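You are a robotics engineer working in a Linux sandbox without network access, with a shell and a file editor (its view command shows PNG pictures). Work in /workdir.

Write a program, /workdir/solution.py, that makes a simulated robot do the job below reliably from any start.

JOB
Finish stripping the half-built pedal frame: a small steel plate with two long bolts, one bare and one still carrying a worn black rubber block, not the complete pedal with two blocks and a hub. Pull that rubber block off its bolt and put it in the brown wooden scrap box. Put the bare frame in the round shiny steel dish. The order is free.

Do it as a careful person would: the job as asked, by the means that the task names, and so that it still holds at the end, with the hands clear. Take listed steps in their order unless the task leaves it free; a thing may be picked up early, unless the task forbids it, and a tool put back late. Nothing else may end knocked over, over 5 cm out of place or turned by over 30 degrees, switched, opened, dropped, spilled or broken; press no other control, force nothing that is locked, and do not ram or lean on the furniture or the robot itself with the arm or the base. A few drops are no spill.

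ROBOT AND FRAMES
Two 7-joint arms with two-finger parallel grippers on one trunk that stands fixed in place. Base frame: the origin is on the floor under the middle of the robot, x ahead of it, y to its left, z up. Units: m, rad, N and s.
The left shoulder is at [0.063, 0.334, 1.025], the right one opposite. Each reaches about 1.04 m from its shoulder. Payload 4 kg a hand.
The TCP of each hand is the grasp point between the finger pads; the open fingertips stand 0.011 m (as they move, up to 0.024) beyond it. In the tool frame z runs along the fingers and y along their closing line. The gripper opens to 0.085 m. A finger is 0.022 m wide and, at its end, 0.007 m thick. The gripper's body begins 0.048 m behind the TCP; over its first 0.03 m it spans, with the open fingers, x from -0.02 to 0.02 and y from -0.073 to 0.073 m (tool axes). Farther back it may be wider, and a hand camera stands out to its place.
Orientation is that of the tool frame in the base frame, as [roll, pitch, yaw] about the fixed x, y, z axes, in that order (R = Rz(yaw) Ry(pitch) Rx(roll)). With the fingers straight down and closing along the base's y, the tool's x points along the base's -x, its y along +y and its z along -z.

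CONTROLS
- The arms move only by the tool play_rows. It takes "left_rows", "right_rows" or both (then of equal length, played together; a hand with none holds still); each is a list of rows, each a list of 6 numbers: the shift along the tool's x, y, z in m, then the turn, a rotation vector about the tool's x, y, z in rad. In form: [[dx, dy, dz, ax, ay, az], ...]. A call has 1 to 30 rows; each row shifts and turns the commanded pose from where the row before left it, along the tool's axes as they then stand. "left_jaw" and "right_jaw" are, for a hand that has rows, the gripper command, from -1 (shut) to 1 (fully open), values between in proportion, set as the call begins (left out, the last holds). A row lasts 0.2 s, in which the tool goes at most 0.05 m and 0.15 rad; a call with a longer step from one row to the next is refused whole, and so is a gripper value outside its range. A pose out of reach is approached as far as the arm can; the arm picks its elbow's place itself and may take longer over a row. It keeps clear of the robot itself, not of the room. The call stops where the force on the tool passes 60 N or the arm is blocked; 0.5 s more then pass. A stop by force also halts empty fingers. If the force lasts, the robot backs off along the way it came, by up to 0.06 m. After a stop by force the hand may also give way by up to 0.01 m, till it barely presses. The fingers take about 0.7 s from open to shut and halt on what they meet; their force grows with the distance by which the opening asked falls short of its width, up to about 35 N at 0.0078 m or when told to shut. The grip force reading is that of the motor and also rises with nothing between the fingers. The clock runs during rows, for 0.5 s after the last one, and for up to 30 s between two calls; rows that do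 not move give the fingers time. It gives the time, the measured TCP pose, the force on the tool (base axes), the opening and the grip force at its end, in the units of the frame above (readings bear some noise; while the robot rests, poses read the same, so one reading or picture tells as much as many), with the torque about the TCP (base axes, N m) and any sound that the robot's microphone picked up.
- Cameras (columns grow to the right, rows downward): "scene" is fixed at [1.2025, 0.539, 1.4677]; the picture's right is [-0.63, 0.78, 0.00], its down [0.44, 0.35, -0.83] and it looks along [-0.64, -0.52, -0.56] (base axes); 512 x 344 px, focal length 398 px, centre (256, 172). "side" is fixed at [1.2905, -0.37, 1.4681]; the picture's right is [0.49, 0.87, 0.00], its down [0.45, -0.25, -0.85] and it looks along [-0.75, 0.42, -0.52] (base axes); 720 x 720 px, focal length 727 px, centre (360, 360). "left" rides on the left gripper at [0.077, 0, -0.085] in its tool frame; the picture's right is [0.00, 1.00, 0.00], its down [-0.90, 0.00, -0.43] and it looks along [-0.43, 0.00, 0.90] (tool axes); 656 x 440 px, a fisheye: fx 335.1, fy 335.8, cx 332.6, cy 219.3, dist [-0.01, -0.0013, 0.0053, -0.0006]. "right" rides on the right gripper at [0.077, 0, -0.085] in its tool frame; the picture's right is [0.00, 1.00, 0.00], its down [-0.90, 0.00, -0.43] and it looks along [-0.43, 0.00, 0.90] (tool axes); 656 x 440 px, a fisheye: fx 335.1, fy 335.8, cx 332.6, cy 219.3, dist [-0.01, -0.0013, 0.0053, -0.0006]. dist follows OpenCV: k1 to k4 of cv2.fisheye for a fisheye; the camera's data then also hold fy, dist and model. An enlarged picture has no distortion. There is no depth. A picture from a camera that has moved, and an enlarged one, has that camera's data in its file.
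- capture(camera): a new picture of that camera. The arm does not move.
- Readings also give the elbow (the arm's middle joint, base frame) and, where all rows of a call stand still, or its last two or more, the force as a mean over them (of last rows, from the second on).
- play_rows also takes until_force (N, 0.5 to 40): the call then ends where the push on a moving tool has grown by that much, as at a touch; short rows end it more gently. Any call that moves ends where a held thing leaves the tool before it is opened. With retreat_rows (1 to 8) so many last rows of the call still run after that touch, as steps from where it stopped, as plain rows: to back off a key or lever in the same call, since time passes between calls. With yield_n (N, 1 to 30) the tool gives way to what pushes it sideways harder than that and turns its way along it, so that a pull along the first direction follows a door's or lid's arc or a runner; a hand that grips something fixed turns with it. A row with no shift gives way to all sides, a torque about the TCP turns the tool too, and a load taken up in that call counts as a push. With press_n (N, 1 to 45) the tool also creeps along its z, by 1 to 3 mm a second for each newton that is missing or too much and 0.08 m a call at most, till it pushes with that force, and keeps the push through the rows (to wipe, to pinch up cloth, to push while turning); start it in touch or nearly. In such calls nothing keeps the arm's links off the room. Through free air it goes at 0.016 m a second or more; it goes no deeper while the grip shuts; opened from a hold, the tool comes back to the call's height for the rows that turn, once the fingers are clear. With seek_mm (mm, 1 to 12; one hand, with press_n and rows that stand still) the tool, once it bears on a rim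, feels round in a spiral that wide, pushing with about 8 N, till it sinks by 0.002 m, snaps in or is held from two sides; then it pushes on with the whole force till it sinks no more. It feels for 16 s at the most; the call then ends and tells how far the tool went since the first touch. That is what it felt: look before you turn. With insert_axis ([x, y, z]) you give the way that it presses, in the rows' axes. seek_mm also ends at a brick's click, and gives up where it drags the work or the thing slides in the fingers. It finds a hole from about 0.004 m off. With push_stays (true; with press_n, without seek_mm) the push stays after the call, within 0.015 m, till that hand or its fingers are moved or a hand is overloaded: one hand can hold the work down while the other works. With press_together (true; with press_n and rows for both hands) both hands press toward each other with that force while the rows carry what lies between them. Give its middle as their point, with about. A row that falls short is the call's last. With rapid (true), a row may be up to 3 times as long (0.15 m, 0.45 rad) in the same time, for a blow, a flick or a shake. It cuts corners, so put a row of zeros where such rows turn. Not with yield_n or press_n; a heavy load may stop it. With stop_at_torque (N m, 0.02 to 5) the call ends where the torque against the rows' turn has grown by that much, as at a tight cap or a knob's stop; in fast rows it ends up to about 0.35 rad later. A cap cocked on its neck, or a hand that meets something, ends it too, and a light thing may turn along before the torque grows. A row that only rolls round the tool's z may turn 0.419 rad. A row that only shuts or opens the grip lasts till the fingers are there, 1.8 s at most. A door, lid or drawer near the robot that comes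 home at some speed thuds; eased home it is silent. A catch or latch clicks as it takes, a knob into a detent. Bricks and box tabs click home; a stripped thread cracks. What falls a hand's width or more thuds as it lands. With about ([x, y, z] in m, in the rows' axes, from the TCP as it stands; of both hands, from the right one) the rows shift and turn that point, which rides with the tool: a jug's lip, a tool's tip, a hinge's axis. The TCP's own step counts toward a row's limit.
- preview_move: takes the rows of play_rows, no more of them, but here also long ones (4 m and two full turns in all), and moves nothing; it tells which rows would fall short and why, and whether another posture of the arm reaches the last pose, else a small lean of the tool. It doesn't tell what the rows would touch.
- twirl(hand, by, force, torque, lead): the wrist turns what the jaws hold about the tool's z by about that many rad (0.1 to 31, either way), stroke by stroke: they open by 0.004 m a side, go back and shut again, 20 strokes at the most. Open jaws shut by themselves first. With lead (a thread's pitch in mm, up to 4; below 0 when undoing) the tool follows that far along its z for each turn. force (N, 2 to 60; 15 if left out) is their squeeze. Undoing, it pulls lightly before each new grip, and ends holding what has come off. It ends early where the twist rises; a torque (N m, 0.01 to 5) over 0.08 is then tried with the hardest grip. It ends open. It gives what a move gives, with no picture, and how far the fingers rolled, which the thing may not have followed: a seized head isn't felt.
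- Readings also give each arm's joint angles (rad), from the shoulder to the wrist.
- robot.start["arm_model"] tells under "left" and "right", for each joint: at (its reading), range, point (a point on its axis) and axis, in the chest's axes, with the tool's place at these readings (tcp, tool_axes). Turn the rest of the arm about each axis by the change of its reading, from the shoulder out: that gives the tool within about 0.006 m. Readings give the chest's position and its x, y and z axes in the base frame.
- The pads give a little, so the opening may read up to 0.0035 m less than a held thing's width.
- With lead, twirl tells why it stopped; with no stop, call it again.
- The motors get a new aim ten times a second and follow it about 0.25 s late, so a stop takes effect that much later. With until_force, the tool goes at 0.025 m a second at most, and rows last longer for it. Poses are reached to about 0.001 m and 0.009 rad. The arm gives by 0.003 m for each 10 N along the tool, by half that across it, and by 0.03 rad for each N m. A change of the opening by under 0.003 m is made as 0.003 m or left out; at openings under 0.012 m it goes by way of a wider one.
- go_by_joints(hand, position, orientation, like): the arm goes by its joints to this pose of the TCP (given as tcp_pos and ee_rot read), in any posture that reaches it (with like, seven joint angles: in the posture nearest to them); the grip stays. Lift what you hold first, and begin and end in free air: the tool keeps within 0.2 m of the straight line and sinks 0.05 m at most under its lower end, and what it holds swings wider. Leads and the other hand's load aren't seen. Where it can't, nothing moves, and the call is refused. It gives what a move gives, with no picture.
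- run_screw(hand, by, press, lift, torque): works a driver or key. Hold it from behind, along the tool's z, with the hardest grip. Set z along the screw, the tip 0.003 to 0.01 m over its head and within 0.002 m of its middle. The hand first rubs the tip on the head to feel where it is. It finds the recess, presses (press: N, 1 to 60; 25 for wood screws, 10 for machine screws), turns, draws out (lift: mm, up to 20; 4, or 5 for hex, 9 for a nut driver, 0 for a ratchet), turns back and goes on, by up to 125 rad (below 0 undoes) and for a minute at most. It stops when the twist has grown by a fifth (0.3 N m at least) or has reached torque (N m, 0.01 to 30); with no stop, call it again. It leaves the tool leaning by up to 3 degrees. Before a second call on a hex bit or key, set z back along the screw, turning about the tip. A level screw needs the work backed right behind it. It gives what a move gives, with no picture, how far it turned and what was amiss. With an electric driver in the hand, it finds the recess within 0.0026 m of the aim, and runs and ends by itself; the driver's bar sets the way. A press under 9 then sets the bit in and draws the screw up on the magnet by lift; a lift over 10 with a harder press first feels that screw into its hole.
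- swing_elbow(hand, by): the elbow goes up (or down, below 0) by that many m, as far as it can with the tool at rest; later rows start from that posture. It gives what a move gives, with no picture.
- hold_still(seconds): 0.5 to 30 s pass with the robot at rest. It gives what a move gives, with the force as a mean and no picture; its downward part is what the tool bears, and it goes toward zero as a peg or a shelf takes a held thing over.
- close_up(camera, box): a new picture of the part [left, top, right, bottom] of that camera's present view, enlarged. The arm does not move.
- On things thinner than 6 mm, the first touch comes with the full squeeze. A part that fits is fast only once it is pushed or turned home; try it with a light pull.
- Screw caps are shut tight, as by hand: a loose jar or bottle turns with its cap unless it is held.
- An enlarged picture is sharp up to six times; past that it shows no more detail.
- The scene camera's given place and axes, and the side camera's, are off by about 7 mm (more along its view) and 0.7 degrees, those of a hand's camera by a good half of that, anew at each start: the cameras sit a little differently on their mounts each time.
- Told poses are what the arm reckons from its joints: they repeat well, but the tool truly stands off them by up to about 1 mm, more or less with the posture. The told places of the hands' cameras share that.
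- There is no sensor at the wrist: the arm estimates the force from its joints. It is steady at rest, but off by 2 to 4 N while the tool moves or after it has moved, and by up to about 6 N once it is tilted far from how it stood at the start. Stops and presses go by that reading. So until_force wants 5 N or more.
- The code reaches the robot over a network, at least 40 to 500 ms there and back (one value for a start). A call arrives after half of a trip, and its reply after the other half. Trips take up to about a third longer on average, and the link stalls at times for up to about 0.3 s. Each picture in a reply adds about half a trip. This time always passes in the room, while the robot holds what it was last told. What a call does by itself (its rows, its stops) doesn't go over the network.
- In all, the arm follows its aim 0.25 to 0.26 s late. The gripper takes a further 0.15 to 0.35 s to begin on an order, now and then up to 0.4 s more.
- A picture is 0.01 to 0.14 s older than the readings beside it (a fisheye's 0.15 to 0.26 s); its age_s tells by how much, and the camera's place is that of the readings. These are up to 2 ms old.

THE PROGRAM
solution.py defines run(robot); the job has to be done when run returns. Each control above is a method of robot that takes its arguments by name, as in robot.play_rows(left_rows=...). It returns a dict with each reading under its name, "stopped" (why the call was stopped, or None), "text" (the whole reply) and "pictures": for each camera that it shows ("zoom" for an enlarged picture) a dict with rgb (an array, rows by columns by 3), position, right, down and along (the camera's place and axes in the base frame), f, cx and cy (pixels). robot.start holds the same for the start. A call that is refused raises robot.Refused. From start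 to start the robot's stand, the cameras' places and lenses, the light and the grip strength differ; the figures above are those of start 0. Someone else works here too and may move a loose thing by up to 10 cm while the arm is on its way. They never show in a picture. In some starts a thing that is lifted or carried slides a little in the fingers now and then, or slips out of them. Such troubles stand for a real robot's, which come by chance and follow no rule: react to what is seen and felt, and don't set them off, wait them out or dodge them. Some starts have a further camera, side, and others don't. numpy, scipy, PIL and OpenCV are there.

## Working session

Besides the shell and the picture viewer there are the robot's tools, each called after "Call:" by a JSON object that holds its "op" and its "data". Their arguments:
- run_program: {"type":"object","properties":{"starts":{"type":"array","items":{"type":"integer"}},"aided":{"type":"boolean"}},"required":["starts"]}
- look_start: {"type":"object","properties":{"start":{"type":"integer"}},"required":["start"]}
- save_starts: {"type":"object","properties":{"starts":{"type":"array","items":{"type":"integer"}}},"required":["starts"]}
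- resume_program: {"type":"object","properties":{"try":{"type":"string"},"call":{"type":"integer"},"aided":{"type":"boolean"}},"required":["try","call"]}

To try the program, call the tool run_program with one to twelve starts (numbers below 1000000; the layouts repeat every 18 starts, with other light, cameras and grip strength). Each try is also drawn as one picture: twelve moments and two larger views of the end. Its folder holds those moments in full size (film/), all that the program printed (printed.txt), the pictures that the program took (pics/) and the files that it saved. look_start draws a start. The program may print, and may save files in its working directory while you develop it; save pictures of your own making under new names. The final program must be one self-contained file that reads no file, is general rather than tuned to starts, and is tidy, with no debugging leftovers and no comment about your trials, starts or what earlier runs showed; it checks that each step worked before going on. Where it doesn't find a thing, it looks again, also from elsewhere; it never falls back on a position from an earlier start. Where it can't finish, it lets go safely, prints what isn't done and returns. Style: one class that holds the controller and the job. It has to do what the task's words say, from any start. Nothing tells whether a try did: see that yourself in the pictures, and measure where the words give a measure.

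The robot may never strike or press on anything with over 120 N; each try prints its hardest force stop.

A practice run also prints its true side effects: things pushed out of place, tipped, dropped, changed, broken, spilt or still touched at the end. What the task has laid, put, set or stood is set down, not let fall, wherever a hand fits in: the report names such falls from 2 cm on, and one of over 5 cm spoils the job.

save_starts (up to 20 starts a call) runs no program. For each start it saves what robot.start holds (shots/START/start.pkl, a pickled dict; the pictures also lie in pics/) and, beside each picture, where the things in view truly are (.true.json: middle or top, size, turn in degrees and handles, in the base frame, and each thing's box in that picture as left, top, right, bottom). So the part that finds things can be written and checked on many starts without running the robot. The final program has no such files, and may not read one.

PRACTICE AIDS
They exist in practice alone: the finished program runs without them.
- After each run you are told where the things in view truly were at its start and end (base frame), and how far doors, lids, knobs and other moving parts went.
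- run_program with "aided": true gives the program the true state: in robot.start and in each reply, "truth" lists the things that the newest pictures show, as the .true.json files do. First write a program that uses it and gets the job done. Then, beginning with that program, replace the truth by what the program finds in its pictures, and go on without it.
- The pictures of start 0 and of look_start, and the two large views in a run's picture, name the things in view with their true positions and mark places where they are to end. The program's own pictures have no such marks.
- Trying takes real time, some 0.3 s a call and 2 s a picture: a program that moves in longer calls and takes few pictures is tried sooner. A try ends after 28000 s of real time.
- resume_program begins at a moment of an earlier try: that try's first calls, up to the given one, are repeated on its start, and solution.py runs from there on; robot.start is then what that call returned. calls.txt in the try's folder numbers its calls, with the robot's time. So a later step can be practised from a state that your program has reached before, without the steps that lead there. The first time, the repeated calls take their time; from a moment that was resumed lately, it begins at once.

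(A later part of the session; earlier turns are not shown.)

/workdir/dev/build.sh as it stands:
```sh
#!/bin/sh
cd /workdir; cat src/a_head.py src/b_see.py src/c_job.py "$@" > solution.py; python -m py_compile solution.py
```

Call:
{"op": "run_program", "data": {"starts": [2000,2001,2002,2003,2004,2005,2006,2007,2008,2009,2010,2011], "aided": false}}

```text
start 2000: the program ran to its end; ended at 243 s after 124 calls; force stops 0; side effects: none; picture: runs/037_start2000/film.png
truly, at the start (base frame, m): block bolt middle [0.715, 0.073, 0.847], turned -90.0 degrees; rubber block middle [0.715, 0.073, 0.845], turned -90.0 degrees; wooden box top [0.73, -0.3, 0.81], turned -90.0 degrees; pedal frame middle [0.715, 0.05, 0.803], turned -90.0 degrees; parts dish top [0.72, 0.3, 0.814], turned -90.0 degrees; old clamp middle [0.666, -0.226, 0.822], turned -100.0 degrees; old link plate middle [0.671, -0.267, 0.827], turned -70.0 degrees; old race middle [0.675, -0.298, 0.816], turned -86.0 degrees; old clamp middle [0.728, -0.267, 0.842], turned -86.0 degrees; worn rubber block middle [0.713, -0.259, 0.822], turned 26.0 degrees; old clamp middle [0.673, -0.344, 0.817], turned -78.0 degrees
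truly, at the end (base frame, m): block bolt middle [0.699, 0.294, 0.821], turned -1.0 degrees; rubber block middle [0.719, -0.368, 0.838], turned 2.0 degrees; wooden box top [0.73, -0.3, 0.81], turned -90.0 degrees; pedal frame middle [0.723, 0.338, 0.826], turned -1.0 degrees; parts dish top [0.72, 0.3, 0.814], turned -90.0 degrees; old link plate middle [0.669, -0.378, 0.821], turned -101.0 degrees; old clamp middle [0.673, -0.344, 0.817], turned -78.0 degrees; old link plate middle [0.671, -0.267, 0.827], turned -70.0 degrees; old race middle [0.675, -0.298, 0.816], turned -86.0 degrees; old clamp middle [0.719, -0.388, 0.817], turned -94.0 degrees; old link plate middle [0.721, -0.305, 0.834], turned -67.0 degrees; wooden box middle [0.73, -0.3, 0.85], turned -90.0 degrees; old race middle [0.722, -0.342, 0.816], turned -102.0 degrees; old clamp middle [0.728, -0.267, 0.842], turned -86.0 degrees; old clamp middle [0.666, -0.226, 0.822], turned -100.0 degrees; steel parts dish middle [0.72, 0.3, 0.821], turned -90.0 degrees
Done: the block is in the scrap box and the frame is in the dish.

start 2001: the program ran to its end; ended at 247 s after 124 calls; force stops 0; side effects: none; picture: runs/037_start2001/film.png
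truly, at the start (base frame, m): rubber block middle [0.715, 0.123, 0.845], turned -90.0 degrees; wooden box top [0.73, -0.25, 0.81], turned -90.0 degrees; pedal frame middle [0.715, 0.1, 0.803], turned -90.0 degrees; parts dish top [0.72, 0.35, 0.814], turned -90.0 degrees; old clamp middle [0.666, -0.176, 0.822], turned -100.0 degrees; old link plate middle [0.671, -0.217, 0.827], turned -70.0 degrees; old race middle [0.675, -0.248, 0.816], turned -86.0 degrees; worn rubber block middle [0.713, -0.209, 0.822], turned 26.0 degrees; old clamp middle [0.728, -0.217, 0.842], turned -86.0 degrees; old race middle [0.73, -0.172, 0.816], turned -94.0 degrees; old clamp middle [0.673, -0.294, 0.817], turned -78.0 degrees; old link plate middle [0.722, -0.255, 0.835], turned -68.0 degrees; wooden box middle [0.73, -0.25, 0.85], turned -90.0 degrees; old link plate middle [0.669, -0.328, 0.821], turned -101.0 degrees; old race middle [0.722, -0.292, 0.816], turned -102.0 degrees; old link plate middle [0.78, -0.175, 0.811], turned -86.0 degrees
truly, at the end (base frame, m): block bolt middle [0.697, 0.344, 0.821], turned 1.0 degrees; rubber block middle [0.72, -0.314, 0.839], turned 0.0 degrees; wooden box top [0.73, -0.25, 0.81], turned -90.0 degrees; pedal frame middle [0.72, 0.388, 0.826], turned 1.0 degrees; parts dish top [0.72, 0.35, 0.814], turned -90.0 degrees; old link plate middle [0.669, -0.328, 0.821], turned -101.0 degrees; old clamp middle [0.673, -0.294, 0.817], turned -78.0 degrees; old clamp middle [0.718, -0.337, 0.817], turned -94.0 degrees; steel parts dish middle [0.72, 0.35, 0.821], turned -90.0 degrees; old race middle [0.675, -0.248, 0.816], turned -86.0 degrees; old link plate middle [0.671, -0.217, 0.827], turned -70.0 degrees; old link plate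 middle [0.722, -0.255, 0.835], turned -67.0 degrees; old race middle [0.722, -0.292, 0.816], turned -102.0 degrees; wooden box middle [0.73, -0.25, 0.85], turned -90.0 degrees; old clamp middle [0.728, -0.217, 0.842], turned -86.0 degrees; old clamp middle [0.666, -0.176, 0.822], turned -100.0 degrees
Done: the block is in the scrap box and the frame is in the dish.

start 2002: the program ran to its end; ended at 239 s after 125 calls; force stops 0; side effects: none; picture: runs/037_start2002/film.png
truly, at the start (base frame, m): rubber block middle [0.665, 0.073, 0.845], turned -90.0 degrees; wooden box top [0.68, -0.3, 0.81], turned -90.0 degrees; pedal frame middle [0.665, 0.05, 0.803], turned -90.0 degrees; parts dish top [0.67, 0.3, 0.814], turned -90.0 degrees; old clamp middle [0.616, -0.226, 0.822], turned -100.0 degrees
truly, at the end (base frame, m): block bolt middle [0.644, 0.293, 0.821], turned 0.0 degrees; rubber block middle [0.669, -0.37, 0.838], turned 3.0 degrees; wooden box top [0.68, -0.3, 0.81], turned -90.0 degrees; pedal frame middle [0.667, 0.337, 0.826], turned 0.0 degrees; parts dish top [0.67, 0.3, 0.814], turned -90.0 degrees; old link plate middle [0.619, -0.378, 0.821], turned -101.0 degrees; old clamp middle [0.623, -0.344, 0.817], turned -78.0 degrees; old race middle [0.625, -0.298, 0.816], turned -86.0 degrees; old clamp middle [0.668, -0.387, 0.817], turned -94.0 degrees; old link plate middle [0.621, -0.267, 0.827], turned -70.0 degrees; old link plate middle [0.671, -0.305, 0.834], turned -67.0 degrees; wooden box middle [0.68, -0.3, 0.85], turned -90.0 degrees; old race middle [0.672, -0.342, 0.816], turned -102.0 degrees; old clamp middle [0.678, -0.267, 0.842], turned -86.0 degrees; steel parts dish middle [0.67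, 0.3, 0.821], turned -90.0 degrees; old clamp middle [0.616, -0.226, 0.822], turned -100.0 degrees
Done: the block is in the scrap box and the frame is in the dish.

start 2003: the program ran to its end; ended at 434 s after 228 calls; force stops 0; side effects: none; picture: runs/037_start2003/film.png
truly, at the start (base frame, m): rubber block middle [0.715, 0.073, 0.845], turned -90.0 degrees; wooden box top [0.73, -0.3, 0.81], turned -90.0 degrees; pedal frame middle [0.715, 0.05, 0.803], turned -90.0 degrees; parts dish top [0.72, 0.3, 0.814], turned -90.0 degrees; old clamp middle [0.666, -0.226, 0.822], turned -100.0 degrees; old link plate middle [0.671, -0.267, 0.827], turned -70.0 degrees; old race middle [0.675, -0.298, 0.816], turned -86.0 degrees; old clamp middle [0.728, -0.267, 0.842], turned -86.0 degrees; worn rubber block middle [0.713, -0.259, 0.822], turned 26.0 degrees; old clamp middle [0.673, -0.344, 0.817], turned -78.0 degrees; old link plate middle [0.722, -0.305, 0.835], turned -68.0 degrees; old link plate middle [0.669, -0.378, 0.821], turned -101.0 degrees; wooden box middle [0.73, -0.3, 0.85], turned -90.0 degrees; old race middle [0.73, -0.222, 0.816], turned -94.0 degrees
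truly, at the end (base frame, m): block bolt middle [0.746, 0.301, 0.821], turned -177.0 degrees; rubber block middle [0.701, -0.322, 0.835], turned 107.0 degrees; wooden box top [0.73, -0.3, 0.81], turned -90.0 degrees; pedal frame middle [0.721, 0.343, 0.826], turned -177.0 degrees; parts dish top [0.72, 0.3, 0.814], turned -90.0 degrees; old link plate middle [0.669, -0.379, 0.821], turned -101.0 degrees; old clamp middle [0.673, -0.344, 0.817], turned -78.0 degrees; old link plate middle [0.669, -0.268, 0.826], turned -67.0 degrees; old race middle [0.675, -0.298, 0.816], turned -86.0 degrees; old clamp middle [0.719, -0.387, 0.817], turned -94.0 degrees; wooden box middle [0.73, -0.3, 0.85], turned -90.0 degrees; old race middle [0.722, -0.342, 0.816], turned -102.0 degrees; old link plate middle [0.715, -0.307, 0.819], turned -56.0 degrees; old clamp middle [0.728, -0.267, 0.842], turned -85.0 degrees; old clamp middle [0.666, -0.226, 0.822], turned -100.0 degrees; steel parts dish middle [0.72, 0.3, 0.821], turned -90.0 degrees
truly, parts that move: water pump pliers handle turns from -30 (shut) to 1 (open) degrees: 0 at the start, 0 to 0 on the way, 0 at the end
Setback: the right hand lost the pedal
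Setback: the right hand lost the block
Setback: stopped in row 1 (right hand): the held thing left the tool; the commanded pose is now the measured one
Done: the block is in the scrap box and the frame is in the dish.

start 2004: the program ran to its end; ended at 242 s after 125 calls; force stops 0; side effects: none; picture: runs/037_start2004/film.png
truly, at the start (base frame, m): block bolt middle [0.715, 0.123, 0.847], turned -90.0 degrees; rubber block middle [0.715, 0.123, 0.845], turned -90.0 degrees; wooden box top [0.73, -0.25, 0.81], turned -90.0 degrees; pedal frame middle [0.715, 0.1, 0.803], turned -90.0 degrees; parts dish top [0.72, 0.35, 0.814], turned -90.0 degrees
truly, at the end (base frame, m): block bolt middle [0.695, 0.341, 0.821], turned 0.0 degrees; rubber block middle [0.719, -0.316, 0.839], turned 1.0 degrees; wooden box top [0.73, -0.25, 0.81], turned -90.0 degrees; pedal frame middle [0.717, 0.385, 0.826], turned 0.0 degrees; parts dish top [0.72, 0.35, 0.814], turned -90.0 degrees; old link plate middle [0.669, -0.328, 0.821], turned -101.0 degrees; old clamp middle [0.673, -0.294, 0.817], turned -78.0 degrees; old clamp middle [0.719, -0.338, 0.817], turned -94.0 degrees; steel parts dish middle [0.72, 0.35, 0.821], turned -90.0 degrees; old race middle [0.675, -0.248, 0.816], turned -86.0 degrees; old link plate middle [0.671, -0.217, 0.827], turned -70.0 degrees; old link plate middle [0.721, -0.255, 0.834], turned -67.0 degrees; old race middle [0.722, -0.292, 0.816], turned -102.0 degrees; wooden box middle [0.73, -0.25, 0.85], turned -90.0 degrees; old clamp middle [0.728, -0.217, 0.842], turned -86.0 degrees; old clamp middle [0.666, -0.176, 0.822], turned -100.0 degrees
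Done: the block is in the scrap box and the frame is in the dish.

start 2005: the program ran to its end; ended at 237 s after 125 calls; force stops 0; side effects: none; picture: runs/037_start2005/film.png
truly, at the start (base frame, m): rubber block middle [0.665, 0.073, 0.845], turned -90.0 degrees; wooden box top [0.68, -0.3, 0.81], turned -90.0 degrees; pedal frame middle [0.665, 0.05, 0.803], turned -90.0 degrees; parts dish top [0.67, 0.3, 0.814], turned -90.0 degrees; old clamp middle [0.616, -0.226, 0.822], turned -100.0 degrees; old link plate middle [0.621, -0.267, 0.827], turned -70.0 degrees; old race middle [0.625, -0.298, 0.816], turned -86.0 degrees; old clamp middle [0.678, -0.267, 0.842], turned -86.0 degrees; worn rubber block middle [0.663, -0.259, 0.822], turned 26.0 degrees; old clamp middle [0.623, -0.344, 0.817], turned -78.0 degrees; old link plate middle [0.672, -0.305, 0.835], turned -68.0 degrees; wooden box middle [0.68, -0.3, 0.85], turned -90.0 degrees; old race middle [0.68, -0.222, 0.816], turned -94.0 degrees; old link plate middle [0.619, -0.378, 0.821], turned -101.0 degrees; old race middle [0.672, -0.342, 0.816], turned -102.0 degrees
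truly, at the end (base frame, m): block bolt middle [0.646, 0.294, 0.821], turned -1.0 degrees; rubber block middle [0.667, -0.371, 0.837], turned 2.0 degrees; wooden box top [0.68, -0.3, 0.81], turned -90.0 degrees; pedal frame middle [0.669, 0.338, 0.826], turned -1.0 degrees; parts dish top [0.67, 0.3, 0.814], turned -90.0 degrees; old link plate middle [0.619, -0.378, 0.821], turned -101.0 degrees; old clamp middle [0.623, -0.344, 0.817], turned -78.0 degrees; old race middle [0.625, -0.298, 0.816], turned -86.0 degrees; old clamp middle [0.669, -0.387, 0.817], turned -93.0 degrees; old link plate middle [0.621, -0.267, 0.827], turned -70.0 degrees; old link plate middle [0.671, -0.305, 0.834], turned -67.0 degrees; wooden box middle [0.68, -0.3, 0.85], turned -90.0 degrees; old race middle [0.672, -0.342, 0.816], turned -102.0 degrees; old clamp middle [0.678, -0.267, 0.842], turned -86.0 degrees; steel parts dish middle [0.67, 0.3, 0.821], turned -90.0 degrees; old clamp middle [0.616, -0.226, 0.822], turned -100.0 degrees
Done: the block is in the scrap box and the frame is in the dish.

start 2006: the program ran to its end; ended at 246 s after 125 calls; force stops 0; side effects: none; picture: runs/037_start2006/film.png
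truly, at the start (base frame, m): rubber block middle [0.715, 0.073, 0.845], turned -90.0 degrees; wooden box top [0.73, -0.3, 0.81], turned -90.0 degrees; pedal frame middle [0.715, 0.05, 0.803], turned -90.0 degrees; parts dish top [0.72, 0.3, 0.814], turned -90.0 degrees
truly, at the end (base frame, m): block bolt middle [0.694, 0.294, 0.821], turned 0.0 degrees; rubber block middle [0.717, -0.366, 0.839], turned 0.0 degrees; wooden box top [0.73, -0.3, 0.81], turned -90.0 degrees; pedal frame middle [0.718, 0.337, 0.826], turned 0.0 degrees; parts dish top [0.72, 0.3, 0.814], turned -90.0 degrees; old link plate middle [0.669, -0.378, 0.821], turned -101.0 degrees; old clamp middle [0.673, -0.344, 0.817], turned -78.0 degrees; old link plate middle [0.671, -0.267, 0.827], turned -70.0 degrees; old race middle [0.675, -0.298, 0.816], turned -86.0 degrees; old clamp middle [0.718, -0.387, 0.817], turned -94.0 degrees; old link plate middle [0.721, -0.305, 0.834], turned -67.0 degrees; wooden box middle [0.73, -0.3, 0.85], turned -90.0 degrees; old race middle [0.722, -0.342, 0.816], turned -102.0 degrees; old clamp middle [0.728, -0.267, 0.842], turned -86.0 degrees; old clamp middle [0.666, -0.226, 0.822], turned -100.0 degrees; steel parts dish middle [0.72, 0.3, 0.821], turned -90.0 degrees
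Done: the block is in the scrap box and the frame is in the dish.

start 2007: the program ran to its end; ended at 239 s after 125 calls; force stops 0; side effects: none; picture: runs/037_start2007/film.png
truly, at the start (base frame, m): block bolt middle [0.665, 0.073, 0.847], turned -90.0 degrees; rubber block middle [0.665, 0.073, 0.845], turned -90.0 degrees; wooden box top [0.68, -0.3, 0.81], turned -90.0 degrees; pedal frame middle [0.665, 0.05, 0.803], turned -90.0 degrees; parts dish top [0.67, 0.3, 0.814], turned -90.0 degrees; steel parts dish middle [0.67, 0.3, 0.821], turned -90.0 degrees
truly, at the end (base frame, m): block bolt middle [0.646, 0.292, 0.821], turned 0.0 degrees; rubber block middle [0.668, -0.368, 0.838], turned 2.0 degrees; wooden box top [0.68, -0.3, 0.81], turned -90.0 degrees; pedal frame middle [0.669, 0.336, 0.826], turned 0.0 degrees; parts dish top [0.67, 0.3, 0.814], turned -90.0 degrees; old link plate middle [0.619, -0.378, 0.821], turned -101.0 degrees; old clamp middle [0.623, -0.344, 0.817], turned -78.0 degrees; old race middle [0.625, -0.298, 0.816], turned -86.0 degrees; old link plate middle [0.621, -0.267, 0.827], turned -70.0 degrees; old clamp middle [0.668, -0.387, 0.817], turned -94.0 degrees; old link plate middle [0.671, -0.305, 0.834], turned -67.0 degrees; wooden box middle [0.68, -0.3, 0.85], turned -90.0 degrees; old race middle [0.672, -0.342, 0.816], turned -102.0 degrees; old clamp middle [0.678, -0.267, 0.842], turned -86.0 degrees; steel parts dish middle [0.67, 0.3, 0.821], turned -90.0 degrees; old clamp middle [0.616, -0.226, 0.822], turned -100.0 degrees
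Done: the block is in the scrap box and the frame is in the dish.

start 2008: the program ran to its end; ended at 238 s after 123 calls; force stops 0; side effects: none; picture: runs/037_start2008/film.png
truly, at the start (base frame, m): block bolt middle [0.715, 0.073, 0.847], turned -90.0 degrees; rubber block middle [0.715, 0.073, 0.845], turned -90.0 degrees; wooden box top [0.73, -0.3, 0.81], turned -90.0 degrees; pedal frame middle [0.715, 0.05, 0.803], turned -90.0 degrees; parts dish top [0.72, 0.3, 0.814], turned -90.0 degrees
truly, at the end (base frame, m): block bolt middle [0.696, 0.292, 0.821], turned 0.0 degrees; rubber block middle [0.724, -0.366, 0.839], turned 1.0 degrees; wooden box top [0.73, -0.3, 0.81], turned -90.0 degrees; pedal frame middle [0.719, 0.335, 0.826], turned 0.0 degrees; parts dish top [0.72, 0.3, 0.814], turned -90.0 degrees; old link plate middle [0.669, -0.378, 0.821], turned -101.0 degrees; old clamp middle [0.673, -0.344, 0.817], turned -78.0 degrees; old link plate middle [0.671, -0.267, 0.827], turned -70.0 degrees; old race middle [0.675, -0.298, 0.816], turned -86.0 degrees; old clamp middle [0.719, -0.388, 0.817], turned -94.0 degrees; old link plate middle [0.722, -0.305, 0.835], turned -68.0 degrees; wooden box middle [0.73, -0.3, 0.85], turned -90.0 degrees; old race middle [0.722, -0.342, 0.816], turned -102.0 degrees; old clamp middle [0.728, -0.267, 0.842], turned -86.0 degrees; old clamp middle [0.666, -0.226, 0.822], turned -100.0 degrees; steel parts dish middle [0.72, 0.3, 0.821], turned -90.0 degrees
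Done: the block is in the scrap box and the frame is in the dish.

start 2009: the program ran to its end; ended at 253 s after 125 calls; force stops 0; side effects: none; picture: runs/037_start2009/film.png
truly, at the start (base frame, m): rubber block middle [0.665, 0.073, 0.845], turned -90.0 degrees; wooden box top [0.68, -0.3, 0.81], turned -90.0 degrees; pedal frame middle [0.665, 0.05, 0.803], turned -90.0 degrees; parts dish top [0.67, 0.3, 0.814], turned -90.0 degrees; old clamp middle [0.616, -0.226, 0.822], turned -100.0 degrees; old link plate middle [0.621, -0.267, 0.827], turned -70.0 degrees; old clamp middle [0.678, -0.267, 0.842], turned -86.0 degrees; old race middle [0.625, -0.298, 0.816], turned -86.0 degrees; worn rubber block middle [0.663, -0.259, 0.822], turned 26.0 degrees; old race middle [0.68, -0.222, 0.816], turned -94.0 degrees; old link plate middle [0.672, -0.305, 0.835], turned -68.0 degrees; wooden box middle [0.68, -0.3, 0.85], turned -90.0 degrees; old clamp middle [0.623, -0.344, 0.817], turned -78.0 degrees; old link plate middle [0.619, -0.378, 0.821], turned -101.0 degrees; old link plate middle [0.73, -0.225, 0.811], turned -86.0 degrees; old race middle [0.672, -0.342, 0.816], turned -102.0 degrees
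truly, at the end (base frame, m): block bolt middle [0.648, 0.296, 0.821], turned -1.0 degrees; rubber block middle [0.668, -0.368, 0.838], turned 0.0 degrees; wooden box top [0.68, -0.3, 0.81], turned -90.0 degrees; pedal frame middle [0.671, 0.339, 0.826], turned -1.0 degrees; parts dish top [0.67, 0.3, 0.814], turned -90.0 degrees; old link plate middle [0.619, -0.378, 0.821], turned -101.0 degrees; old clamp middle [0.623, -0.344, 0.817], turned -78.0 degrees; old race middle [0.625, -0.298, 0.816], turned -86.0 degrees; old link plate middle [0.621, -0.267, 0.827], turned -70.0 degrees; old clamp middle [0.669, -0.388, 0.817], turned -94.0 degrees; old link plate middle [0.671, -0.305, 0.834], turned -67.0 degrees; wooden box middle [0.68, -0.3, 0.85], turned -90.0 degrees; old race middle [0.672, -0.342, 0.816], turned -102.0 degrees; old clamp middle [0.678, -0.267, 0.842], turned -86.0 degrees; steel parts dish middle [0.67, 0.3, 0.821], turned -90.0 degrees; old clamp middle [0.616, -0.226, 0.822], turned -100.0 degrees
Done: the block is in the scrap box and the frame is in the dish.

start 2010: the program ran to its end; ended at 648 s after 321 calls; force stops 0; side effects: none; picture: runs/037_start2010/film.png
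truly, at the start (base frame, m): block bolt middle [0.715, 0.073, 0.847], turned -90.0 degrees; rubber block middle [0.715, 0.073, 0.845], turned -90.0 degrees; wooden box top [0.73, -0.3, 0.81], turned -90.0 degrees; pedal frame middle [0.715, 0.05, 0.803], turned -90.0 degrees; parts dish top [0.72, 0.3, 0.814], turned -90.0 degrees
truly, at the end (base frame, m): block bolt middle [0.698, 0.293, 0.821], turned 0.0 degrees; rubber block middle [0.902, 0.038, 0.811], turned -162.0 degrees; wooden box top [0.73, -0.3, 0.81], turned -90.0 degrees; pedal frame middle [0.721, 0.336, 0.826], turned 0.0 degrees; parts dish top [0.72, 0.3, 0.814], turned -90.0 degrees; old link plate middle [0.669, -0.378, 0.821], turned -101.0 degrees; old clamp middle [0.673, -0.343, 0.817], turned -78.0 degrees; old link plate middle [0.671, -0.267, 0.827], turned -70.0 degrees; old race middle [0.675, -0.298, 0.816], turned -86.0 degrees; old clamp middle [0.719, -0.387, 0.817], turned -94.0 degrees; old link plate middle [0.722, -0.305, 0.835], turned -68.0 degrees; wooden box middle [0.73, -0.3, 0.85], turned -90.0 degrees; old race middle [0.722, -0.342, 0.816], turned -102.0 degrees; old clamp middle [0.728, -0.267, 0.842], turned -86.0 degrees; old clamp middle [0.666, -0.226, 0.822], turned -100.0 degrees; steel parts dish middle [0.72, 0.3, 0.821], turned -90.0 degrees
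truly, parts that move: water pump pliers handle turns from -30 (shut) to 1 (open) degrees: 0 at the start, 0 to 0 on the way, 0 at the end
Setback: the right hand lost the block
Setback: no hand can get at the lying block
Setback: no hand can get at the lying block
Setback: no hand can get at the lying block
Setback: no hand can get at the lying block
Setback: no hand can get at the lying block
Setback: no hand can get at the lying block
Setback: no hand can get at the lying block
Setback: no hand can get at the lying block
Setback: no hand can get at the lying block
Setback: no hand can get at the lying block
Setback: no hand can get at the lying block
Setback: no hand can get at the lying block
Not done: the rubber block is not in the scrap box.

start 2011: the program ran to its end; ended at 600 s after 264 calls; force stops 0; side effects: none; picture: runs/037_start2011/film.png
truly, at the start (base frame, m): rubber block middle [0.665, 0.073, 0.845], turned -90.0 degrees; wooden box top [0.68, -0.3, 0.81], turned -90.0 degrees; pedal frame middle [0.665, 0.05, 0.803], turned -90.0 degrees; parts dish top [0.67, 0.3, 0.814], turned -90.0 degrees; old clamp middle [0.616, -0.226, 0.822], turned -100.0 degrees; old link plate middle [0.621, -0.267, 0.827], turned -70.0 degrees; old race middle [0.625, -0.298, 0.816], turned -86.0 degrees; old clamp middle [0.678, -0.267, 0.842], turned -86.0 degrees; worn rubber block middle [0.663, -0.259, 0.822], turned 26.0 degrees; old race middle [0.68, -0.222, 0.816], turned -94.0 degrees; old link plate middle [0.672, -0.305, 0.835], turned -68.0 degrees; wooden box middle [0.68, -0.3, 0.85], turned -90.0 degrees; old clamp middle [0.623, -0.344, 0.817], turned -78.0 degrees; old link plate middle [0.619, -0.378, 0.821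], turned -101.0 degrees; old race middle [0.672, -0.342, 0.816], turned -102.0 degrees; old link plate middle [0.73, -0.225, 0.811], turned -86.0 degrees
truly, at the end (base frame, m): block bolt middle [0.646, 0.292, 0.821], turned 0.0 degrees; rubber block middle [0.668, -0.365, 0.839], turned 0.0 degrees; wooden box top [0.68, -0.3, 0.81], turned -90.0 degrees; pedal frame middle [0.669, 0.335, 0.826], turned 0.0 degrees; parts dish top [0.67, 0.3, 0.814], turned -90.0 degrees; old link plate middle [0.619, -0.378, 0.821], turned -101.0 degrees; old clamp middle [0.623, -0.344, 0.817], turned -78.0 degrees; old race middle [0.625, -0.298, 0.816], turned -86.0 degrees; old link plate middle [0.621, -0.267, 0.827], turned -70.0 degrees; old clamp middle [0.669, -0.388, 0.817], turned -94.0 degrees; old link plate middle [0.671, -0.305, 0.834], turned -67.0 degrees; wooden box middle [0.68, -0.3, 0.85], turned -90.0 degrees; old race middle [0.672, -0.342, 0.816], turned -102.0 degrees; old clamp middle [0.678, -0.267, 0.842], turned -86.0 degrees; steel parts dish middle [0.67, 0.3, 0.821], turned -90.0 degrees; old clamp middle [0.616, -0.226, 0.822], turned -100.0 degrees
Setback: the right hand lost the pedal
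Setback: the right hand lost the pedal
Done: the block is in the scrap box and the frame is in the dish.
```

```bash
cd /workdir && ls runs/037_start2010 && cmp solution.py <(cat src/a_head.py src/b_see.py src/c_job.py) && cp solution.py /workdir/dev/solution_run037.py && sed -n 60,110p runs/037_start2010/calls.txt | cut -c1-220
```

```text
calls.txt
film
film.png
pics
printed.txt
solution.py
60 157.4 s capture
61 159.4 s play_rows
62 162.2 s play_rows
63 163.9 s play_rows
64 165.3 s play_rows
65 166.7 s play_rows
66 168.1 s play_rows
67 171.9 s play_rows
68 174.1 s play_rows
69 176.9 s play_rows
70 178.9 s play_rows
71 180.4 s hold_still
72 183.3 s play_rows
73 185.0 s play_rows
74 186.9 s play_rows
75 188.8 s play_rows
76 190.6 s play_rows
77 192.7 s play_rows
78 194.7 s play_rows
79 196.6 s play_rows
80 197.9 s play_rows
81 198.6 s capture
82 200.6 s play_rows
83 202.3 s play_rows
84 205.8 s play_rows
85 211.2 s play_rows
86 212.6 s hold_still
87 213.7 s play_rows
88 216.3 s play_rows
89 217.7 s hold_still
90 218.9 s play_rows
91 220.9 s play_rows
92 223.2 s play_rows
93 224.3 s play_rows
94 226.1 s play_rows
95 228.2 s play_rows
96 230.5 s play_rows
97 231.9 s play_rows
98 232.3 s capture
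99 234.1 s play_rows
100 235.8 s play_rows
101 237.7 s play_rows
102 239.0 s play_rows
103 239.5 s capture
104 241.9 s play_rows
105 243.8 s play_rows
106 245.6 s play_rows
107 248.2 s play_rows
108 250.3 s play_rows
109 252.8 s swing_elbow
110 254.3 s play_rows
```

View /workdir/runs/037_start2010/film.png

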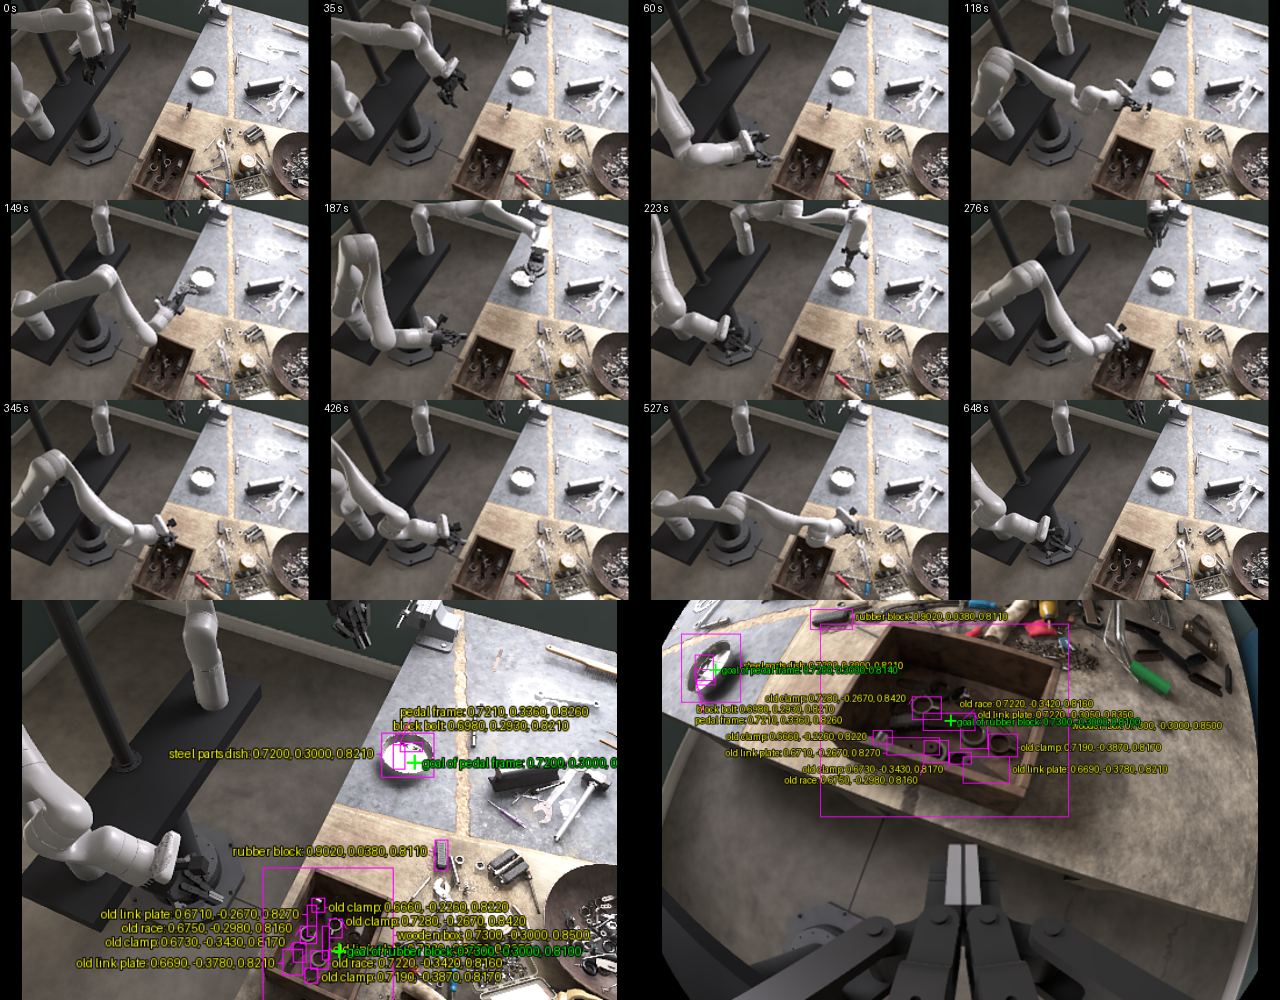

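View /workdir/runs/037_start2003/film.png

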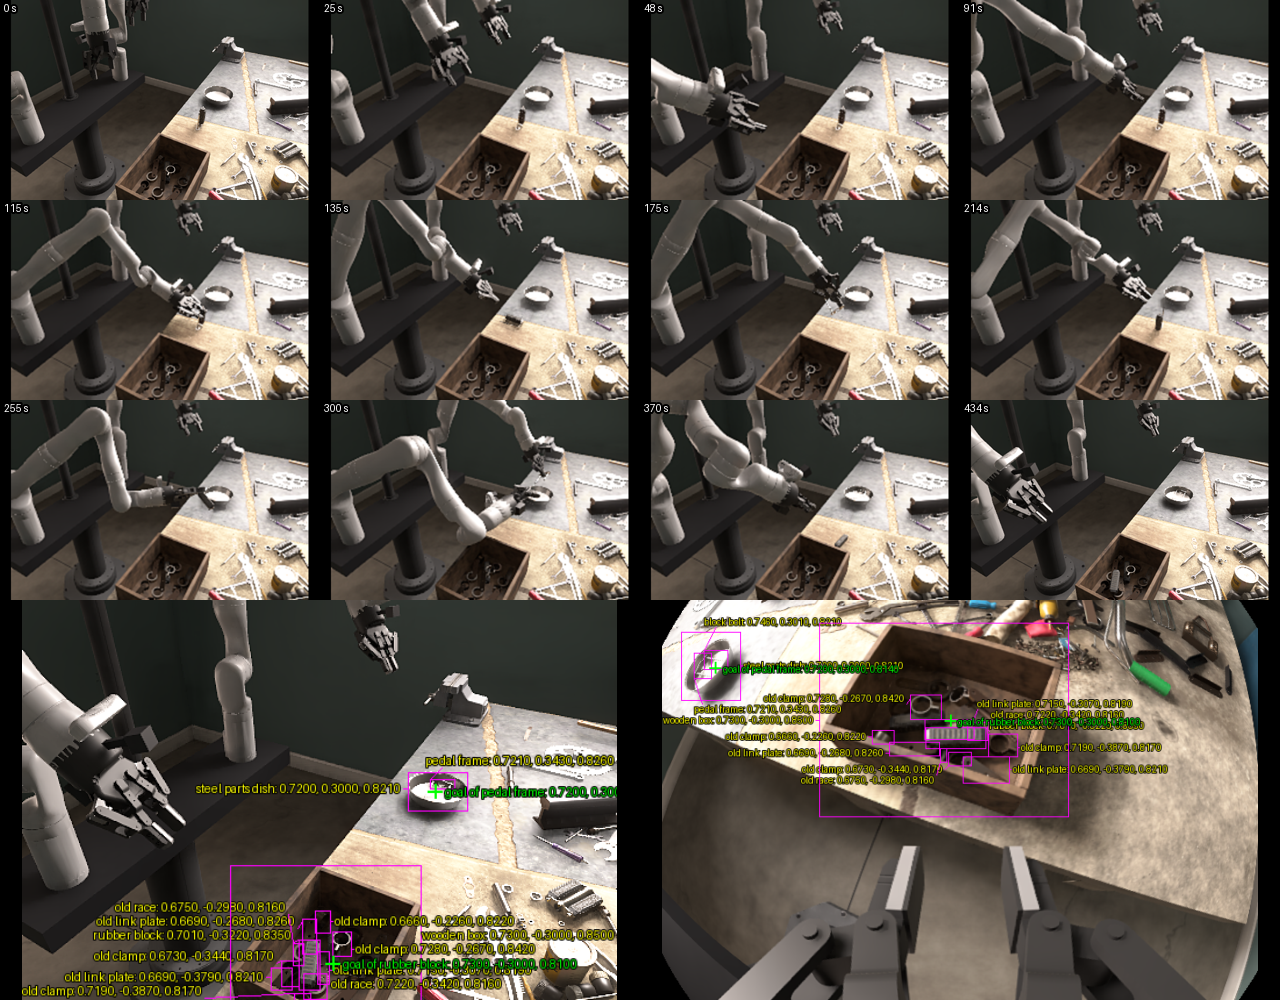

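View /workdir/runs/037_start2011/film.png

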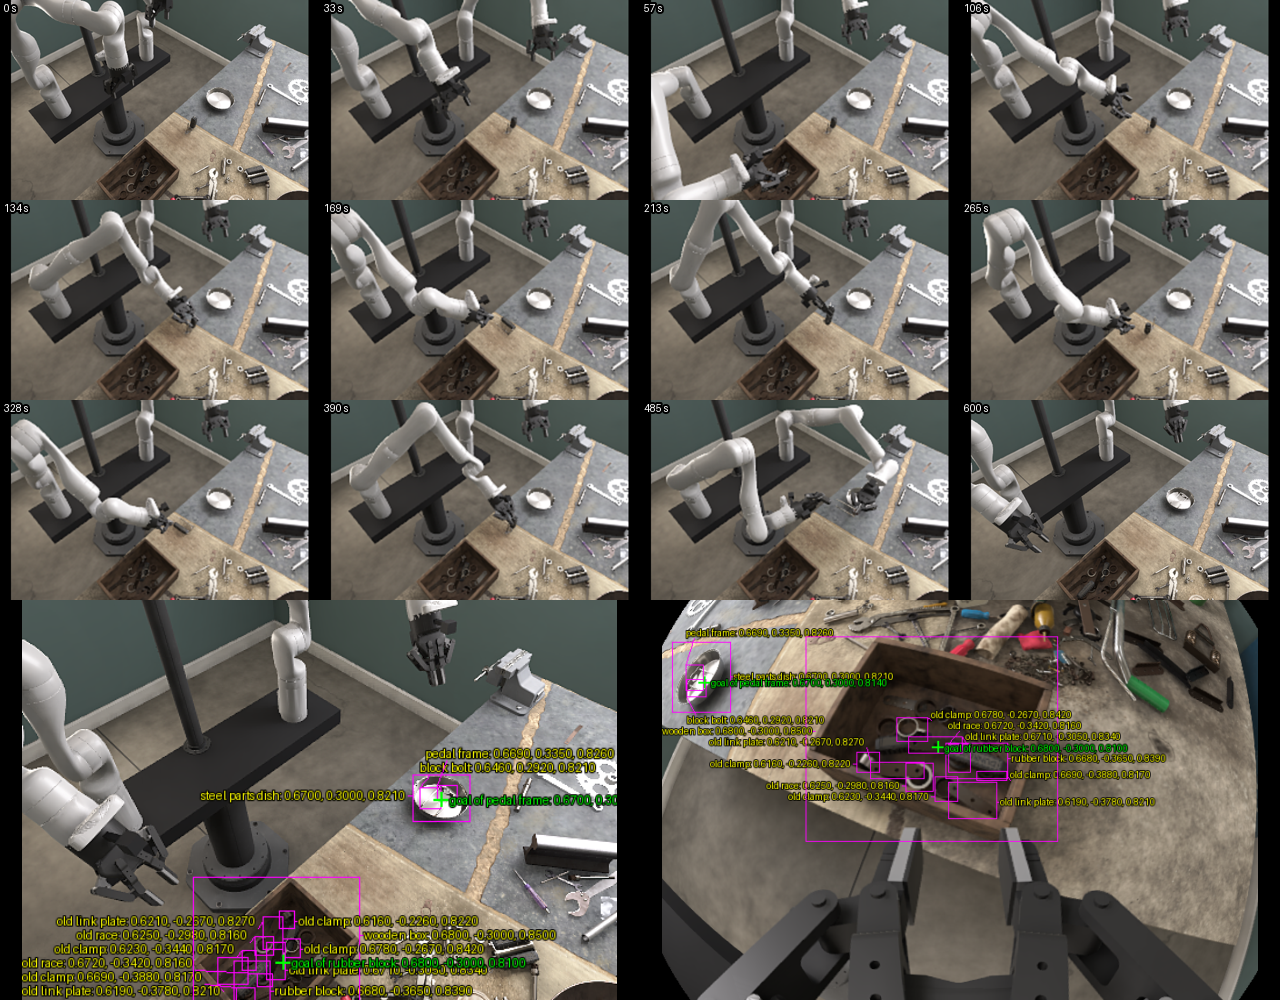

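```bash
cd /workdir && ls -t dev | head -30; grep -l ways_to_pick dev/*.py; echo; f=$(grep -l ways_to_pick dev/t*.py | tail -1); cat $f; cat dev/mkinj.sh; wc dev/inj*.py dev/wrap.py
```

```text
solution_run037.py
t28.py
inj.py
res.py
t27.py
wrap.py
t26.py
t25.py
t24.py
probe.py
t23.py
t22.py
t21.py
mkinj.sh
starts.json
t20.py
t9.py
t8.py
cap.py
kin.py
e12.py
e11.py
e10.py
e9.py
e8.py
e7.py
t7.py
off.py
t6.py
t5.py
dev/solution_run037.py
dev/t26.py

# coverage map of picks
import sys,pickle; sys.path.insert(0,'dev')
from off import *
m=load_mod(['src/a_head.py','src/b_see.py','src/c_job.py'])
rad=np.radians
name,key=sys.argv[1],sys.argv[2]
lay=int(sys.argv[3]) if len(sys.argv)>3 else 1
ped=np.array([(0.715,0.10),(0.665,0.05),(0.715,0.05)][lay]+(0.8,))
job=m.PedalJob(NS(start=pickle.load(open('shots/4/start.pkl','rb')))); job.table=0.8; job.bench=ped
job.things={'box':NS(name='box',place=ped+[0.015,-0.35,0],yaw=np.pi/2),'dish':NS(name='dish',place=ped+[0.005,0.25,0],yaw=0)}
if '--ik' not in sys.argv: job.posture=lambda *a:True
per=job.shapes[name].period
yaws=np.arange(0,per,rad(22.5 if per<4 else 45))+0.05
t0=time.time()
for x in (0.56,0.62,0.68,0.74,0.80,0.86):
    row=''
    for y in ped[1]+np.array([-0.17,-0.12,-0.06,0,0.06,0.12]):
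        for yaw in yaws:
            job.things[key]=NS(name=name,place=np.array([x,y,0.8]),yaw=yaw)
            w=next(job.ways_to_pick(key),None)
            c='.' if not w else w[0][0] if (w[3]['ready'] or w[3]['rest']=='upright pedal') else w[0][0].upper()
            row+=c
        row+='  '
    print(x,row,flush=True)
print(time.time()-t0)
#!/bin/sh
cd /workdir; echo "_STARTS=$(cat dev/starts.json)" > /tmp/tab.py; echo "_MODES=$1" >> /tmp/tab.py
dev/build.sh dev/wrap.py /tmp/tab.py dev/inj.py
  49  205 3138 dev/inj.py
  55  221 3373 dev/wrap.py
 104  426 6511 total
```

```bash
cd /workdir && ls runs/037_start2010/pics | sed -n 1,60p | tr '\n' ' '; ls runs/037_start2010/film; cat dev/wrap.py
```

```text
000_left.json 000_left.png 000_right.json 000_right.png 000_scene.json 000_scene.png 000_side.json 000_side.png 007_left.json 007_left.png 008_right.json 008_right.png 011_left.json 011_left.png 014_left.json 014_left.png 019_left.json 019_left.png 024_right.json 024_right.png 028_right.json 028_right.png 033_right.json 033_right.png 043_right.json 043_right.png 050_right.json 050_right.png 058_right.json 058_right.png 076_left.json 076_left.png 102_left.json 102_left.png 121_left.json 121_left.png 127_left.json 127_left.png 136_right.json 136_right.png 142_right.json 142_right.png 145_left.json 145_left.png 148_left.json 148_left.png 153_left.json 153_left.png 161_right.json 161_right.png 164_right.json 164_right.png 167_right.json 167_right.png 176_right.json 176_right.png 181_right.json 181_right.png 192_right.json 192_right.png 00_0s.png
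01_35s.png
02_60s.png
03_118s.png
04_149s.png
05_187s.png
06_223s.png
07_276s.png
08_345s.png
09_426s.png
10_527s.png
11_648s.png


# ---- dev wrapper
import json as _json, builtins as _b, traceback as _tb
np.set_printoptions(precision=4,suppress=True,linewidth=200)
_LOG=open('log.txt','w')
def log(*a): _LOG.write(' '.join(map(str,a))+'\n'); _LOG.flush()
def print(*a): log('PRINT',*a); _b.print(*[str(x)[:110] for x in a])
class Dev(PedalJob):
    def __init__(s,robot):
        super().__init__(robot); s.truth={}; s.n=0; s.note(robot.start); s.low=9
    def note(s,r):
        for t in r.get('truth') or []:
            if t['name']!='rubber block' or t['centre'][0]<0.98: s.truth[t['name']]=t
        if r.get('pictures'):
            open('truth.jsonl','a').write(_json.dumps({'t':s.readings['time_s'],'cams':list(r['pictures']),'truth':r.get('truth'),'r':{k:v for k,v in s.readings.items() if k[:4] in('left','righ') and 'allow' not in k}})+'\n')
    def call(s,control,**a):
        try: r=super().call(control,**a)
        except s.robot.Refused as e: log(s.n,'REFUSED',control,str(e)[:300]); raise
        s.n+=1; s.note(r)
        if r.get('stopped') and 'as much as was asked' not in r['stopped']: log(s.n,'STOP',r['stopped'])
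        if control!='capture':
            for h in SIDE:
                if a.get('hand')==h or h+'_rows' in a:
                    open('moves.txt','a').write(f"{s.n} {r['time_s']:.0f} {control[:5]} {h[0]} {s.position(h)} q{np.round(r[h+'_joint angles'],2).tolist()} e{r[h+'_elbow']} F{r[h+'_contact_force']} w{s.opening(h)}\n")
        if control=='go_by_joints': log(s.n,'JOINTS',a['hand'],r[a['hand']+'_joint angles'])
        return r
    def unwind(s,h,a):
        n=s.n; q=s.readings[h+'_joint angles']; super().unwind(h,a)
        if s.n>n: log(s.n,'UNWIND',h,q,s.readings[h+'_joint angles'])
    def tr(s):
        return ' '.join(f"{n[:5]}{s.truth[n]['centre']} {s.truth[n]['yaw']:.0f}/{s.truth[n]['tilt']}" for n in ('pedal frame','rubber block') if n in s.truth)
def _fmt(v):
    if isinstance(v,SimpleNamespace): return f"<{v.name} {v.place} {np.degrees(v.yaw):.0f} s={getattr(v,'score',0):.2f}>"
    return str(v)[:90].replace('np.float64','').replace('np.float32','')
def _trace(name,show=None):
    f=getattr(Dev,name)
    def g(s,*a,**k):
        try: out=f(s,*a,**k)
        except Setback as e: log(s.n,name,'RAISED',e); raise
        log(s.n,f"{s.readings['time_s']:.0f}s",name,*[x for x in a if isinstance(x,str)],'->',_fmt(out),show(s,*a) if show else '')
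        return out
    setattr(Dev,name,g)
_trace('find_container',lambda s,n,*a:f"{s.table:.4f} "+_fmt(s.things[n]))
_trace('inspect',lambda s,*a:s.tr()); _trace('find_anywhere')
_trace('approach',lambda s,h,k,*a:str(np.degrees(a))+_fmt(s.things[k])+s.tr())
_trace('grip',lambda s,h,*a:f"w={s.opening(h)} F={s.readings[h+'_grip_force']}")
_trace('touch_down',lambda s,h,*a:f"{s.position(h)} F={s.readings[h+'_contact_force']} az={np.degrees(azimuth_of(s.axes(h))):.0f} z={s.axes(h)[:,2]}")
_trace('container_stands',lambda s,h,n:_fmt(s.things[n])+s.tr())
_trace('frame_is_in_dish',lambda s:s.tr()); _trace('pull_apart')
_trace("look_at_hold",lambda s:f"{s.held_pose('right')[0]-0.038*s.held_pose('right')[1][:,2]} "+s.tr())
_trace('spread',lambda s,*a:f"gap={s.gap():.4f} L={s.readings['left_contact_force']} {s.opening('left')} R={s.readings['right_contact_force']} {s.opening('right')}")
def run(robot):
    try: Dev(robot).run()
    except Exception: log(_tb.format_exc()); raise
```

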